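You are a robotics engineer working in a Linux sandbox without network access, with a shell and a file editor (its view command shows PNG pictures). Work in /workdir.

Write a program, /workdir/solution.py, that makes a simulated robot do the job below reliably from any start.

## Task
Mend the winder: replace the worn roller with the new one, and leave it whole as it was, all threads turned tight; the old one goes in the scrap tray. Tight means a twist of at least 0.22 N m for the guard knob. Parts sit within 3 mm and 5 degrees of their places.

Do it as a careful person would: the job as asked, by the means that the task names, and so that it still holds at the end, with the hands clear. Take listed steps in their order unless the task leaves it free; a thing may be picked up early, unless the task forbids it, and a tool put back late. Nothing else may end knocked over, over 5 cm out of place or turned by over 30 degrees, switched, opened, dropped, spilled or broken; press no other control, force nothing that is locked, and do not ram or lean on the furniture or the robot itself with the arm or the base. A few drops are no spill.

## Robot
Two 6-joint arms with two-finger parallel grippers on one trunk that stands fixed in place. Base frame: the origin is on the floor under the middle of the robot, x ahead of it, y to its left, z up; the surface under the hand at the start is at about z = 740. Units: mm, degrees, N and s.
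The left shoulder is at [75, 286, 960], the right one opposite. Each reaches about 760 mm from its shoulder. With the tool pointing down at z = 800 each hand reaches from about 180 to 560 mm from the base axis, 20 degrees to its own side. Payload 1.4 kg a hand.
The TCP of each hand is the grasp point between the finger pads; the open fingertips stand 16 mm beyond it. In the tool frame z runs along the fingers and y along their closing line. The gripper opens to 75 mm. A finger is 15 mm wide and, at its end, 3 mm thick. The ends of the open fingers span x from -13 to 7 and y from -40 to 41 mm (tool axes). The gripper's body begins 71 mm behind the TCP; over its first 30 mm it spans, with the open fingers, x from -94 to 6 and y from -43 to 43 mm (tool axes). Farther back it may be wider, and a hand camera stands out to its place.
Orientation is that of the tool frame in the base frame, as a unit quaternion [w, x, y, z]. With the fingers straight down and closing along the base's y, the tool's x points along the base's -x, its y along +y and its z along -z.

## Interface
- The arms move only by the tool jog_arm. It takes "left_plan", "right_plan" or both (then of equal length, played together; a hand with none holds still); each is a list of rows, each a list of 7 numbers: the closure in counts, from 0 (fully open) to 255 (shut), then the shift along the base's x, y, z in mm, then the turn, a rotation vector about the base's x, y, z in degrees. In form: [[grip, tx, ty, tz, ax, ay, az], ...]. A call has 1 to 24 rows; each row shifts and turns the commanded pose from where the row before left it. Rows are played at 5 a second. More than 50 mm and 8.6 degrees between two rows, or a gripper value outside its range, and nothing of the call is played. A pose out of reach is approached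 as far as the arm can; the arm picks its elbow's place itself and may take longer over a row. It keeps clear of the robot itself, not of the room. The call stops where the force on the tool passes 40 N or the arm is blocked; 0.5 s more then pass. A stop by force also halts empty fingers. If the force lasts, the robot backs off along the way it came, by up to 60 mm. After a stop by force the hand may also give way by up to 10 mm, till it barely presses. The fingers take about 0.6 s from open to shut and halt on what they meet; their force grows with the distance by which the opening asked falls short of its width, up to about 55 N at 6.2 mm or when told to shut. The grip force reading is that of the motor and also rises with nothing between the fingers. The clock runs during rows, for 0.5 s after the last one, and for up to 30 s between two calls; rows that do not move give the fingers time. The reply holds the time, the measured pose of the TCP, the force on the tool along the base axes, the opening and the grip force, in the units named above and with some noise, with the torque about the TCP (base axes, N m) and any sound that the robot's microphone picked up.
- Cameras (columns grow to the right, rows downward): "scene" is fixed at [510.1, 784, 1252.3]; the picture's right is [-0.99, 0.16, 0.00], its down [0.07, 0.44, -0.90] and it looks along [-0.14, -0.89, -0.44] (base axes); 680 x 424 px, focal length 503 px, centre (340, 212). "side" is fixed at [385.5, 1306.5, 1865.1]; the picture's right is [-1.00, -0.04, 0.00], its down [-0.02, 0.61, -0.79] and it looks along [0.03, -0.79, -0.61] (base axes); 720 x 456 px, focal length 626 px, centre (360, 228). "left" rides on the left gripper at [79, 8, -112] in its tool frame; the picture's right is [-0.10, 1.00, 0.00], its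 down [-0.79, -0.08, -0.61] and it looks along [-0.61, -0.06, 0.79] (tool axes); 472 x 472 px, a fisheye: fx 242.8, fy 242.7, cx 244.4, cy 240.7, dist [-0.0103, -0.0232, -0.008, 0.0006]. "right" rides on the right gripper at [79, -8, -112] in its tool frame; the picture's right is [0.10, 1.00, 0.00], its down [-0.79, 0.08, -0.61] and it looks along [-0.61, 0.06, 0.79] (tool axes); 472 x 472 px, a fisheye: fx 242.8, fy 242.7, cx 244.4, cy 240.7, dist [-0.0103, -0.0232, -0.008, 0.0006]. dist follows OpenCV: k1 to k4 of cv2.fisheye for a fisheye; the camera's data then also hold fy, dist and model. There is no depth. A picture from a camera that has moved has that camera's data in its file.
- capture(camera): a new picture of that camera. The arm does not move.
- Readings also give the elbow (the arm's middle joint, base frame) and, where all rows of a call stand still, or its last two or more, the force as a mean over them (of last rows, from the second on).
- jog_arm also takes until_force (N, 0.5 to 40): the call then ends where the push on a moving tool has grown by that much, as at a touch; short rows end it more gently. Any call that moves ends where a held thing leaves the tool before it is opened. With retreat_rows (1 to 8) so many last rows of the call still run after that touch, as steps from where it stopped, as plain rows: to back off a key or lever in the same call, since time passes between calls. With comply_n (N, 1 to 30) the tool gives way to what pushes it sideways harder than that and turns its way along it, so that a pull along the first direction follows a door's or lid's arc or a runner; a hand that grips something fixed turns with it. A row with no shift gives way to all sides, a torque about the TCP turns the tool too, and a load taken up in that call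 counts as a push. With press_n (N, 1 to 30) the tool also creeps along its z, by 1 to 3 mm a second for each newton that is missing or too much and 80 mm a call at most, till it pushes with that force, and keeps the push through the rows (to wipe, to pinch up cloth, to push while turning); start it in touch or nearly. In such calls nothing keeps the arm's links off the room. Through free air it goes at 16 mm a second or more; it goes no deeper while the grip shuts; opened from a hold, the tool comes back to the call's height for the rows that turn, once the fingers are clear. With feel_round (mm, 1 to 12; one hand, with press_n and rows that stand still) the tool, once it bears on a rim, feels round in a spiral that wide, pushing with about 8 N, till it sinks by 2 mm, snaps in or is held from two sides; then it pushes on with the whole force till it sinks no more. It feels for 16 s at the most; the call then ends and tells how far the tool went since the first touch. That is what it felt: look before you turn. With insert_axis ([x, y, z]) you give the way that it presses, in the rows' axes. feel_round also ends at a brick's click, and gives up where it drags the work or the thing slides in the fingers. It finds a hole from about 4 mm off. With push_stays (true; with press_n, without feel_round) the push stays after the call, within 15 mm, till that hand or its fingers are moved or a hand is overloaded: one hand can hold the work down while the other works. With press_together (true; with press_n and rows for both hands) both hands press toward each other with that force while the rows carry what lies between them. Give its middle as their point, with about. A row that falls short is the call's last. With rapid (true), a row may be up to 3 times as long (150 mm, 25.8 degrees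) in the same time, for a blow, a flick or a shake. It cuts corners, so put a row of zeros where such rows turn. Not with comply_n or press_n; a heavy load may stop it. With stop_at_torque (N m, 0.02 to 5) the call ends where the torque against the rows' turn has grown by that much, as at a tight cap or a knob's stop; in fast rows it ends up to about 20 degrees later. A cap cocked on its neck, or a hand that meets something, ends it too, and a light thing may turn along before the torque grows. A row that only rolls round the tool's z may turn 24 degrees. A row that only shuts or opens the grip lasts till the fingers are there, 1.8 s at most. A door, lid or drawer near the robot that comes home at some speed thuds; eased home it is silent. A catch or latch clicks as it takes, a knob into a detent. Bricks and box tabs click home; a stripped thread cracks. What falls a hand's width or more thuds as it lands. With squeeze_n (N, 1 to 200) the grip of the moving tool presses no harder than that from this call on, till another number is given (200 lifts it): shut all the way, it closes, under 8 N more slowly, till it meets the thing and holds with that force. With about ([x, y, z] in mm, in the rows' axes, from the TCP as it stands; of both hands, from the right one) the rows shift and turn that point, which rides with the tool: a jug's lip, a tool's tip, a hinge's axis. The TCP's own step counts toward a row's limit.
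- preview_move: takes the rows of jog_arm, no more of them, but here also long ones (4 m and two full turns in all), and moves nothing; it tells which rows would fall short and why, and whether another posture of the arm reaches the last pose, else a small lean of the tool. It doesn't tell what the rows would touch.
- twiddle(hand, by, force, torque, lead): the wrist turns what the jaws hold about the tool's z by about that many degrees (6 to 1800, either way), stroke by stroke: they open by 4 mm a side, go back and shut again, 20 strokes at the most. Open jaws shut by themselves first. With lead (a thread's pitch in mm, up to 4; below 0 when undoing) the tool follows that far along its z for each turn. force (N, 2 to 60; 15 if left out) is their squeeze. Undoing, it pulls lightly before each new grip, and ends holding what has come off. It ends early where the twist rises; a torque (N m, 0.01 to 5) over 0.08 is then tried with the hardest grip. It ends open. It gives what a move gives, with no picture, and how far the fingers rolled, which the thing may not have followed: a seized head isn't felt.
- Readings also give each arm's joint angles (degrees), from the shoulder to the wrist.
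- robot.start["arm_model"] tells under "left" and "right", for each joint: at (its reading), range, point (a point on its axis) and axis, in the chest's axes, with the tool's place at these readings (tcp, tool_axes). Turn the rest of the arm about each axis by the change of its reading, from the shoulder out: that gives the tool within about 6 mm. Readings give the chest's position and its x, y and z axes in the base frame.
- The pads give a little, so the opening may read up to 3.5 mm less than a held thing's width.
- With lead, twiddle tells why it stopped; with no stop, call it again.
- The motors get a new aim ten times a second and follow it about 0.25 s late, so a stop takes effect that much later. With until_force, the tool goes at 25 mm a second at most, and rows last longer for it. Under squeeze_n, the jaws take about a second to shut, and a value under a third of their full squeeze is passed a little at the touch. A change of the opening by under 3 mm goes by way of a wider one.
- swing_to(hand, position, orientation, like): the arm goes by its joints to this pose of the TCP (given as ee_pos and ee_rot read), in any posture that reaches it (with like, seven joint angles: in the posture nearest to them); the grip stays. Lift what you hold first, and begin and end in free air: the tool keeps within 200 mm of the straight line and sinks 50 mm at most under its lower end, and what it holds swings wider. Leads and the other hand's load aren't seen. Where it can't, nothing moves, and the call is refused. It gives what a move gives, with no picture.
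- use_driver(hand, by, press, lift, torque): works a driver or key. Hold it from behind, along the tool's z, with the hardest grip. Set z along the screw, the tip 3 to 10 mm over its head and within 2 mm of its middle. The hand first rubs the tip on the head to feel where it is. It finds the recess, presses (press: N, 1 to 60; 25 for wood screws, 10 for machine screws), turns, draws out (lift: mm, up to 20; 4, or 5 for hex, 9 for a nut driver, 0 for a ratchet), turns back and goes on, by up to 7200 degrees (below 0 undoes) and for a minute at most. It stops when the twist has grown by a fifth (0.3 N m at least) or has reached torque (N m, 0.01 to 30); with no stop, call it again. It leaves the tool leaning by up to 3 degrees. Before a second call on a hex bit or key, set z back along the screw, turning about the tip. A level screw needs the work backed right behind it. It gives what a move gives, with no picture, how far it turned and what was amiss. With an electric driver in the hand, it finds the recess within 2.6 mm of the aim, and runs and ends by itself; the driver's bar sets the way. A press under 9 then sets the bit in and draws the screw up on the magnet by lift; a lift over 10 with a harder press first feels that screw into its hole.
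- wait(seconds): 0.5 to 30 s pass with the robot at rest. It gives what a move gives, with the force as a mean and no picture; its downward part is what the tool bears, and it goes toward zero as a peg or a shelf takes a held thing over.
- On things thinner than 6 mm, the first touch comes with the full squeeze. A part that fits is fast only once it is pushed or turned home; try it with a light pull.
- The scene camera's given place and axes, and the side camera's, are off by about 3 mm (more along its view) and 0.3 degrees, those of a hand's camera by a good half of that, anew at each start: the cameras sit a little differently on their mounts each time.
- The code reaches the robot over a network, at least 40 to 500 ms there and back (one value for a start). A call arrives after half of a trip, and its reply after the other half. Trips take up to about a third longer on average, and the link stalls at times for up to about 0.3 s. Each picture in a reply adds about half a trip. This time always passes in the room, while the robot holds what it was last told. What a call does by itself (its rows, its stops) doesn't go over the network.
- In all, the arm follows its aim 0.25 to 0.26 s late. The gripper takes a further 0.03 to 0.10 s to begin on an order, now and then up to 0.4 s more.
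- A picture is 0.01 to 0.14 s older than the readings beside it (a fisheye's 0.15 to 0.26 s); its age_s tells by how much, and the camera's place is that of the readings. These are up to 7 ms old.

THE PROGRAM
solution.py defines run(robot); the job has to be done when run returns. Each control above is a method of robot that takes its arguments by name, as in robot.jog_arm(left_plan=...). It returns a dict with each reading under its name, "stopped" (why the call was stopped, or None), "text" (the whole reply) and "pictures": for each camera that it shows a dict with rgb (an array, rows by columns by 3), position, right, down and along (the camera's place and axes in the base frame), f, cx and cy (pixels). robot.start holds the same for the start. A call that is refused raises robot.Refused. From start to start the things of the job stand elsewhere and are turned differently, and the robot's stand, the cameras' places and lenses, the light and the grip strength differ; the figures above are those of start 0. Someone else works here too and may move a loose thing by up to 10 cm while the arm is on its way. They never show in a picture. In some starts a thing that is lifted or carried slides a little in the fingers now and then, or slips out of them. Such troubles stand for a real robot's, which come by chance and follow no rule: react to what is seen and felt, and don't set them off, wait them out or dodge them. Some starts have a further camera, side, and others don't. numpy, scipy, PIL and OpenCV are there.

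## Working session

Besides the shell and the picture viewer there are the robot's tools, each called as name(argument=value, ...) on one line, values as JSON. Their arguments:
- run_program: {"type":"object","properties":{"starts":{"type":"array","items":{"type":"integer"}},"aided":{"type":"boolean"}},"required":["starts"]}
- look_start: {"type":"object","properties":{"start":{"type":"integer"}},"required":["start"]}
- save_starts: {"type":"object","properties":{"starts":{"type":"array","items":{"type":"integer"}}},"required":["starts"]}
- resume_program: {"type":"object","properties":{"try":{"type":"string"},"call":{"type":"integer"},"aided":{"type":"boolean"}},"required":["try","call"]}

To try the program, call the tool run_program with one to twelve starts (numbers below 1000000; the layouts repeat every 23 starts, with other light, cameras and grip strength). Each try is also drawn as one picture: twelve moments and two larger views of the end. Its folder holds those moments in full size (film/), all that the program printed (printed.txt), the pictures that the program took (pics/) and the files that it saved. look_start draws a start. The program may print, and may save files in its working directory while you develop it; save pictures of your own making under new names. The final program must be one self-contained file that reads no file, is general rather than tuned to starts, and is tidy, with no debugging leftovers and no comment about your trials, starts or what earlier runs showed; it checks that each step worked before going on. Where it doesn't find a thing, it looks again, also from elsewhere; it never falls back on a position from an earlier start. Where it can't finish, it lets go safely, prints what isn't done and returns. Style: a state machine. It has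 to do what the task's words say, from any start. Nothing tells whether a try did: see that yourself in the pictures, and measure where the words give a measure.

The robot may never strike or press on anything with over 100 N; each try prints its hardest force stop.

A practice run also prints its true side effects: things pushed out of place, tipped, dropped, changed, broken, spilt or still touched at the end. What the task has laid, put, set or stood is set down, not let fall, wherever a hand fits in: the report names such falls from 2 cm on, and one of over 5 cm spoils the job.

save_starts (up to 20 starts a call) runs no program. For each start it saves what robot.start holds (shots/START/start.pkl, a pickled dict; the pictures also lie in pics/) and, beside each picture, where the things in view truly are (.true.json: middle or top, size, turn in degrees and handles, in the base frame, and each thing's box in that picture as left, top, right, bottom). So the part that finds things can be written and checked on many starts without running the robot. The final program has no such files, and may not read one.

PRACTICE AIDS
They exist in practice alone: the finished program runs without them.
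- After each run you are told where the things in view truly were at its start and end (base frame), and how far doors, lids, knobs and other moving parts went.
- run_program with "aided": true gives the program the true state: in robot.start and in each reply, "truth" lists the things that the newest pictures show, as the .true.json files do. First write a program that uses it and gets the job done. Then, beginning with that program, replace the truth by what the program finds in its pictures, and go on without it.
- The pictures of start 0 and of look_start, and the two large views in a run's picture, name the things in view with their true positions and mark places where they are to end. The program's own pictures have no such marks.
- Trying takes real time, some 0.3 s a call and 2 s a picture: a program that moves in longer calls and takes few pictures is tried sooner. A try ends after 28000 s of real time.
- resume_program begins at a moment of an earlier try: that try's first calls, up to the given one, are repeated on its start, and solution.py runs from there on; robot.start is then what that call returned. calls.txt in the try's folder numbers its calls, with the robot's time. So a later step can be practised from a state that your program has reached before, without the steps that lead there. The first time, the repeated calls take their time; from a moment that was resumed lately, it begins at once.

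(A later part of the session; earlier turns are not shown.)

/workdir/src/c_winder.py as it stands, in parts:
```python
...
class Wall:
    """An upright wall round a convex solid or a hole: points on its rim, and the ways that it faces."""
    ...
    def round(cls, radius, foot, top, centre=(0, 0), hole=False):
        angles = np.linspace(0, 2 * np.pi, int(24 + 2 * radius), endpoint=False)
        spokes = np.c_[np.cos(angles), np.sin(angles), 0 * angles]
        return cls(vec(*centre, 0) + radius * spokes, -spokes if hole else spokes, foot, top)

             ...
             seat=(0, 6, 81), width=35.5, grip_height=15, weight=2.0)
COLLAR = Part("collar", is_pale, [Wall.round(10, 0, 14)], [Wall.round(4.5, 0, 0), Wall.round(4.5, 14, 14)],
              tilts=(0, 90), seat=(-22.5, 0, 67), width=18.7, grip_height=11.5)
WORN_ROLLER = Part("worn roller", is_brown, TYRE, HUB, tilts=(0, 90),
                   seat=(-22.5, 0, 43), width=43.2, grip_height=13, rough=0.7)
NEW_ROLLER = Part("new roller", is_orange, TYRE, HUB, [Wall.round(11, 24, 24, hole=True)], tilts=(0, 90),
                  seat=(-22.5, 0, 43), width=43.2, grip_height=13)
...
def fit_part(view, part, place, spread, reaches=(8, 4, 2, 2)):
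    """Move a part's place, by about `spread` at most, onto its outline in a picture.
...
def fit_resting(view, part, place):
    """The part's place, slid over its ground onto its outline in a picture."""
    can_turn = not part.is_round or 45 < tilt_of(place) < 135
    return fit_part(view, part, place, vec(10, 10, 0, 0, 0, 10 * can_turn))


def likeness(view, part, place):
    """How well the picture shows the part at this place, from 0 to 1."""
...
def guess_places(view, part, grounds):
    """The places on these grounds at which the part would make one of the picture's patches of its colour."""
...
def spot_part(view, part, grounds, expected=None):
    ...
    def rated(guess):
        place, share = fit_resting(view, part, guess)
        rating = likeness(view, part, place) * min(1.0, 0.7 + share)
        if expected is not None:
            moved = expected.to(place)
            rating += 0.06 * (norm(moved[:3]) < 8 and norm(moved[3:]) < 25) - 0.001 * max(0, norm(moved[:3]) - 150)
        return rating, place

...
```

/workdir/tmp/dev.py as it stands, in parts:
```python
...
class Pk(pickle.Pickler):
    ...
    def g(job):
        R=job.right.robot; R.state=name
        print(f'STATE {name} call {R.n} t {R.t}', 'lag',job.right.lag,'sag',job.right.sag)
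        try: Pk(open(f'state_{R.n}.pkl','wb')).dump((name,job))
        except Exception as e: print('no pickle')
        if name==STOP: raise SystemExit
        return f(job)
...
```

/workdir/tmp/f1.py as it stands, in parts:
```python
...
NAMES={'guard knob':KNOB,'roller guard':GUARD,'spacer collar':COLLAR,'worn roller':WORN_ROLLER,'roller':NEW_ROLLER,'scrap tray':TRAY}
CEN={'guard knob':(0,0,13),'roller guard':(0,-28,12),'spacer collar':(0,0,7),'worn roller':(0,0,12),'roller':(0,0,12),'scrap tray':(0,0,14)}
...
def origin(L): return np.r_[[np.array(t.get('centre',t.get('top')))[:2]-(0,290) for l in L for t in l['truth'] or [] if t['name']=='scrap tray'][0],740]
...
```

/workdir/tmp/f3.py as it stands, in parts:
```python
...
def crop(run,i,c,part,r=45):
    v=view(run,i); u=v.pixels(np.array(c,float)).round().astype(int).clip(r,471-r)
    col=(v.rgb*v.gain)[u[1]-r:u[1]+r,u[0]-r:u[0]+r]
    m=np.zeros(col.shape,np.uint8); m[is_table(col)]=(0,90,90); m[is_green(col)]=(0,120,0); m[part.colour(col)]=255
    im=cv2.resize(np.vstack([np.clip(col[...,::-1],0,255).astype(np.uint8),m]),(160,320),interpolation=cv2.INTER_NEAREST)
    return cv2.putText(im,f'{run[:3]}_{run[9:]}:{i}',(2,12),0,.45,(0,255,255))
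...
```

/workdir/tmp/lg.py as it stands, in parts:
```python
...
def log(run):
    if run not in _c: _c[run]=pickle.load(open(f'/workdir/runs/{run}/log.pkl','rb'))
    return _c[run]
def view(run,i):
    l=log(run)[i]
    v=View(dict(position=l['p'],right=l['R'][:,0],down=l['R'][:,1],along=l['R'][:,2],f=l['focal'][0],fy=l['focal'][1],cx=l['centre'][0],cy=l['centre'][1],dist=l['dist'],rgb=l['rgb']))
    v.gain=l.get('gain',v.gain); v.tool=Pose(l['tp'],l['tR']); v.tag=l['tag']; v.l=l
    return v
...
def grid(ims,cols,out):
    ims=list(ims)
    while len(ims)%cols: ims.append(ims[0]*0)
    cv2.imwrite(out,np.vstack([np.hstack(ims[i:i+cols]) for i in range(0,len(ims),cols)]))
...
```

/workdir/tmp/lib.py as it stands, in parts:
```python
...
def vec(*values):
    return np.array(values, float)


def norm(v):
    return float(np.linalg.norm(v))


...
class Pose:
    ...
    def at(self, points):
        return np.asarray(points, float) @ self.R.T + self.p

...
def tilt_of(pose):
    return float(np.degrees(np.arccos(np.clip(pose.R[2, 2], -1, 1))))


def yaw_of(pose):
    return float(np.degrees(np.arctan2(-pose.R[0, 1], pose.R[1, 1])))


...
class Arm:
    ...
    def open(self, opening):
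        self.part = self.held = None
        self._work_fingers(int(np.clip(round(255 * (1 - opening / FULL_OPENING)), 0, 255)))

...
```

```bash
cd /workdir/tmp && cat > f4.py <<'E'
from f3 import *
from f1 import G
C=[('018_start1',42,(-38,63,47)),('018_start3',45,(-33,62,47)),('018_start3',46,(-33,62,47)),('018_start6',44,(-34,64,47)),('018_start6',45,(-34,64,47)),('023_start0',25,(-43,-397,9)),('023_start0',26,(-43,-397,9)),('023_start7',26,(-85,-128,9)),('023_start10',26,(-54,-284,7))]
ims=[]
for run,i,c in C:
    v=view(run,i); gs=[g for g in guess_places(v,COLLAR,G) if norm(g.at(COLLAR.middle)-c)<20]
    out=[]
    for tilt in (0,90):
        F=[fit_resting(v,COLLAR,g) for g in gs if abs(tilt_of(g)-tilt)<45]
        p,sh=max(F,key=lambda f:likeness(v,COLLAR,f[0])); out.append((tilt,round(likeness(v,COLLAR,p),2),round(sh,2),round(yaw_of(p))))
    print(run,i,out)
    ims.append(crop(run,i,c,COLLAR,28))
grid(ims,9,'a.png')
E
python3 f4.py | sed 's/np.float64//g; s/[()]//g'
```

```text
018_start1 42 [0, 0.81, 1.0, 0, 90, 0.82, 0.77, 0]
018_start3 45 [0, 0.81, 1.0, 0, 90, 0.81, 0.52, -65]
018_start3 46 [0, 0.84, 1.0, 0, 90, 0.84, 0.48, 75]
018_start6 44 [0, 0.81, 1.0, 0, 90, 0.8, 0.66, -3]
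018_start6 45 [0, 0.81, 1.0, 0, 90, 0.83, 0.41, -68]
023_start0 25 [0, 0.62, 0.45, 0, 90, 0.82, 0.91, 64]
023_start0 26 [0, 0.59, 0.39, 0, 90, 0.81, 0.8, 65]
023_start7 26 [0, 0.61, 0.32, 0, 90, 0.78, 0.73, 64]
023_start10 26 [0, 0.79, 0.89, 0, 90, 0.68, 0.48, -43]
```

View /workdir/tmp/a.png

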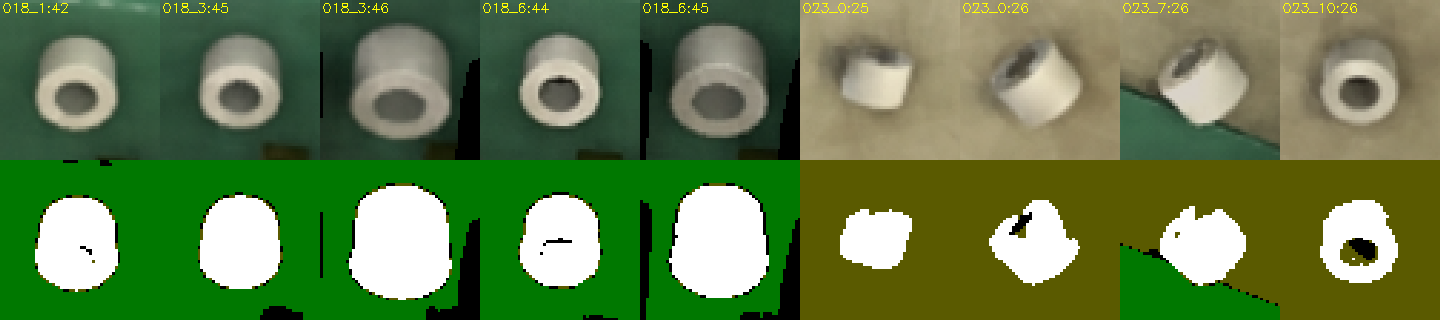

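```bash
cd /workdir && python3 - <<'E'
s=open('src/c_winder.py').read()
s=s.replace('''[Wall.round(10, 0, 14)], [Wall.round(4.5, 0, 0), Wall.round(4.5, 14, 14)],
              tilts=(0, 90), seat=''','''[Wall.round(10, 0, 14)], tilts=(0, 90),
              seat=''')
s=s.replace("rating = likeness(view, part, place) * min(1.0, 0.7 + share)","rating = 0.65 * likeness(view, part, place) + 0.35 * share")
open('src/c_winder.py','w').write(s)
E
cat src/[a-d]_*.py > tmp/lib.py; cd tmp; time OMP_NUM_THREADS=1 python3 f1.py 023,018 && python3 f2.py | sed 's/array//g; s/np.float64//g; s/[()]//g' | grep -v '^    miss'
cat > s1.py <<'E'
from f1 import *
import collections
D=collections.defaultdict(list)
for r in sorted(glob.glob('/workdir/runs/018*')+glob.glob('/workdir/runs/023*')):
    run=os.path.basename(r); L=log(run); o=origin(L)
    for i,l in enumerate(L):
        if l['hand']!='right' or norm(l['tp'][:2]-(-15,-20))>50 or not 95<l['tp'][2]<190 or l['part']: continue
        v=view(run,i)
        for name,part in NAMES.items():
            if part.seat is None: continue
            T=lambda n:[np.array(t['centre'])-o for t in l['truth'] if t['name']==n and 'centre' in t]
            on=lambda n:any(norm((c-NAMES[n].seat.at(CEN[n]))*(1,1,.3))<5 for c in T(n))
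            if part in (COLLAR,WORN_ROLLER,NEW_ROLLER) and on('roller guard'): continue
            if part in (WORN_ROLLER,NEW_ROLLER) and on('spacer collar'): continue
            if norm(l['tp'][:2]-part.seat.p[:2])>25 or l['tp'][2]-part.seat.p[2]<45: continue
            p,sh=fit_part(v,part,part.seat,vec(2,2,1,0,0,0))
            D[name,on(name)].append((likeness(v,part,part.seat),sh))
for k in sorted(D): print(k,len(D[k]),np.percentile(D[k],[0,50,100],axis=0).T.round(2).tolist())
E
python3 s1.py
```

```text
guard knob 492 good 158 fp 1 miss 22 wrong tilt 0 dt max 0.07 like near [0.81 0.82 0.87] share [0.61 0.66 0.89] err [1.89 3.16 3.68]
    fp 018_start22 28 take_off_worn_roller c true [-134., -256.,   13.], 0 d 389 found [-59., 257.,  16.], 90, 0.56, 0.82
roller 648 good 333 fp 2 miss 7 wrong tilt 0 dt max 0.09 like near [0.85 0.86 0.9 ] share [0.54 0.61 0.84] err [1.26 3.12 4.71]
    fp 018_start3 36 scrap_worn_roller find true [  45., -326.,   12.], 0 d 532 found [  53., -354.,   12.], 0, 0.74, 0.66
    fp 023_start10 0 survey survey true [  46., -257.,   12.], 0 d 606 found [  52., -282.,   12.], 0, 0.71, 0.69
roller guard 341 good 247 fp 0 miss 18 wrong tilt 0 dt max 0.06 like near [0.79 0.85 0.92] share [0.38 0.69 0.87] err [ 0.7   1.42 16.82]
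scrap tray 752 good 359 fp 9 miss 0 wrong tilt 0 dt max 0.05 like near [0. 0. 0.] share [0. 0. 0.] err [0. 0. 0.]
    fp 018_start8 22 take_off_collar check_ true [  0., 290.,  14.], 0 d 348 found [ 23., 323.,  14.], 0, 0.76, 0.44
    fp 018_start21 22 take_off_collar check_ true [  0., 290.,  14.], 0 d 348 found [ 25., 308.,  14.], 0, 0.68, 0.42
    fp 018_start3 23 take_off_collar check_ true [  0., 290.,  14.], 0 d 348 found [ 27., 294.,  14.], 0, 0.64, 0.4
    fp 023_start13 27 drop spacer collar dro true [  0., 290.,  14.], 0 d 623 found [-45., 316.,  14.], 0, 0.63, 0.58
    fp 023_start7 26 drop spacer collar dro true [  0., 290.,  14.], 0 d 516 found [-25., 306.,  14.], 0, 0.62, 0.43
    fp 023_start9 26 drop spacer collar dro true [  0., 290.,  14.], 0 d 568 found [-22., 307.,  14.], 0, 0.62, 0.5
spacer collar 230 good 126 fp 21 miss 12 wrong tilt 1 dt max 0.11 like near [0.59 0.76 0.87] share [0.64 0.84 0.93] err [0.67 1.98 4.48]
    fp 018_start1 38 fit_new_roller pick_up true [-38.,  63.,  47.], 0 d 441 found [-187., -359.,   10.], 90, 0.8, 0.25
    fp 018_start21 30 scrap_worn_roller find true [-25.,  30.,  47.], 0 d 271 found [-118.,  167.,   10.], 90, 0.78, 0.68
    fp 018_start21 29 scrap_worn_roller find true [-25.,  30.,  47.], 0 d 280 found [-118.,  165.,   10.], 90, 0.75, 0.59
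    fp 023_start15 30 take_off_worn_roller c true [-153., -197.,    7.], 180 d 304 found [-206.,   61.,   10.], 90, 0.74, 0.43
    fp 023_start0 30 take_off_worn_roller c true [ -43., -397.,    9.], 90 d 458 found [-204.,   52.,   10.], 90, 0.72, 0.34
    fp 023_start9 30 take_off_worn_roller c true [-109., -177.,    7.], 0 d 287 found [-205.,   40.,   10.], 90, 0.71, 0.54
    wrong 018_start8 28 take_off_worn_roller c true [-37.,  63.,  47.], 0 d 176 found [-37.,  64.,  50.], 90, 0.88, 0.93
worn roller 169 good 110 fp 1 miss 0 wrong tilt 0 dt max 0.06 like near [0.8  0.81 0.83] share [0.66 0.73 0.94] err [1.33 4.24 5.25]
    fp 018_start3 51 fit_guard find true [  0., 294.,  16.], 0 d 437 found [  7., 313.,  12.], 0, 0.54, 0.68
('guard knob', True) 30 [[0.78, 0.84, 0.87], [0.88, 1.0, 1.0]]
('roller', False) 17 [[0.16, 0.19, 0.22], [0.0, 0.0, 0.0]]
('roller guard', False) 14 [[0.0, 0.0, 0.0], [0.0, 0.0, 0.0]]
('roller guard', True) 21 [[0.91, 0.93, 0.95], [0.68, 0.75, 0.81]]
('spacer collar', False) 1 [[0.49, 0.49, 0.49], [0.5, 0.5, 0.5]]
('spacer collar', True) 17 [[0.77, 0.82, 0.87], [0.73, 0.8, 0.86]]
('worn roller', True) 17 [[0.65, 0.73, 0.79], [0.46, 0.66, 0.78]]
real	0m48.233s
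user	1m26.785s
sys	0m4.534s
```

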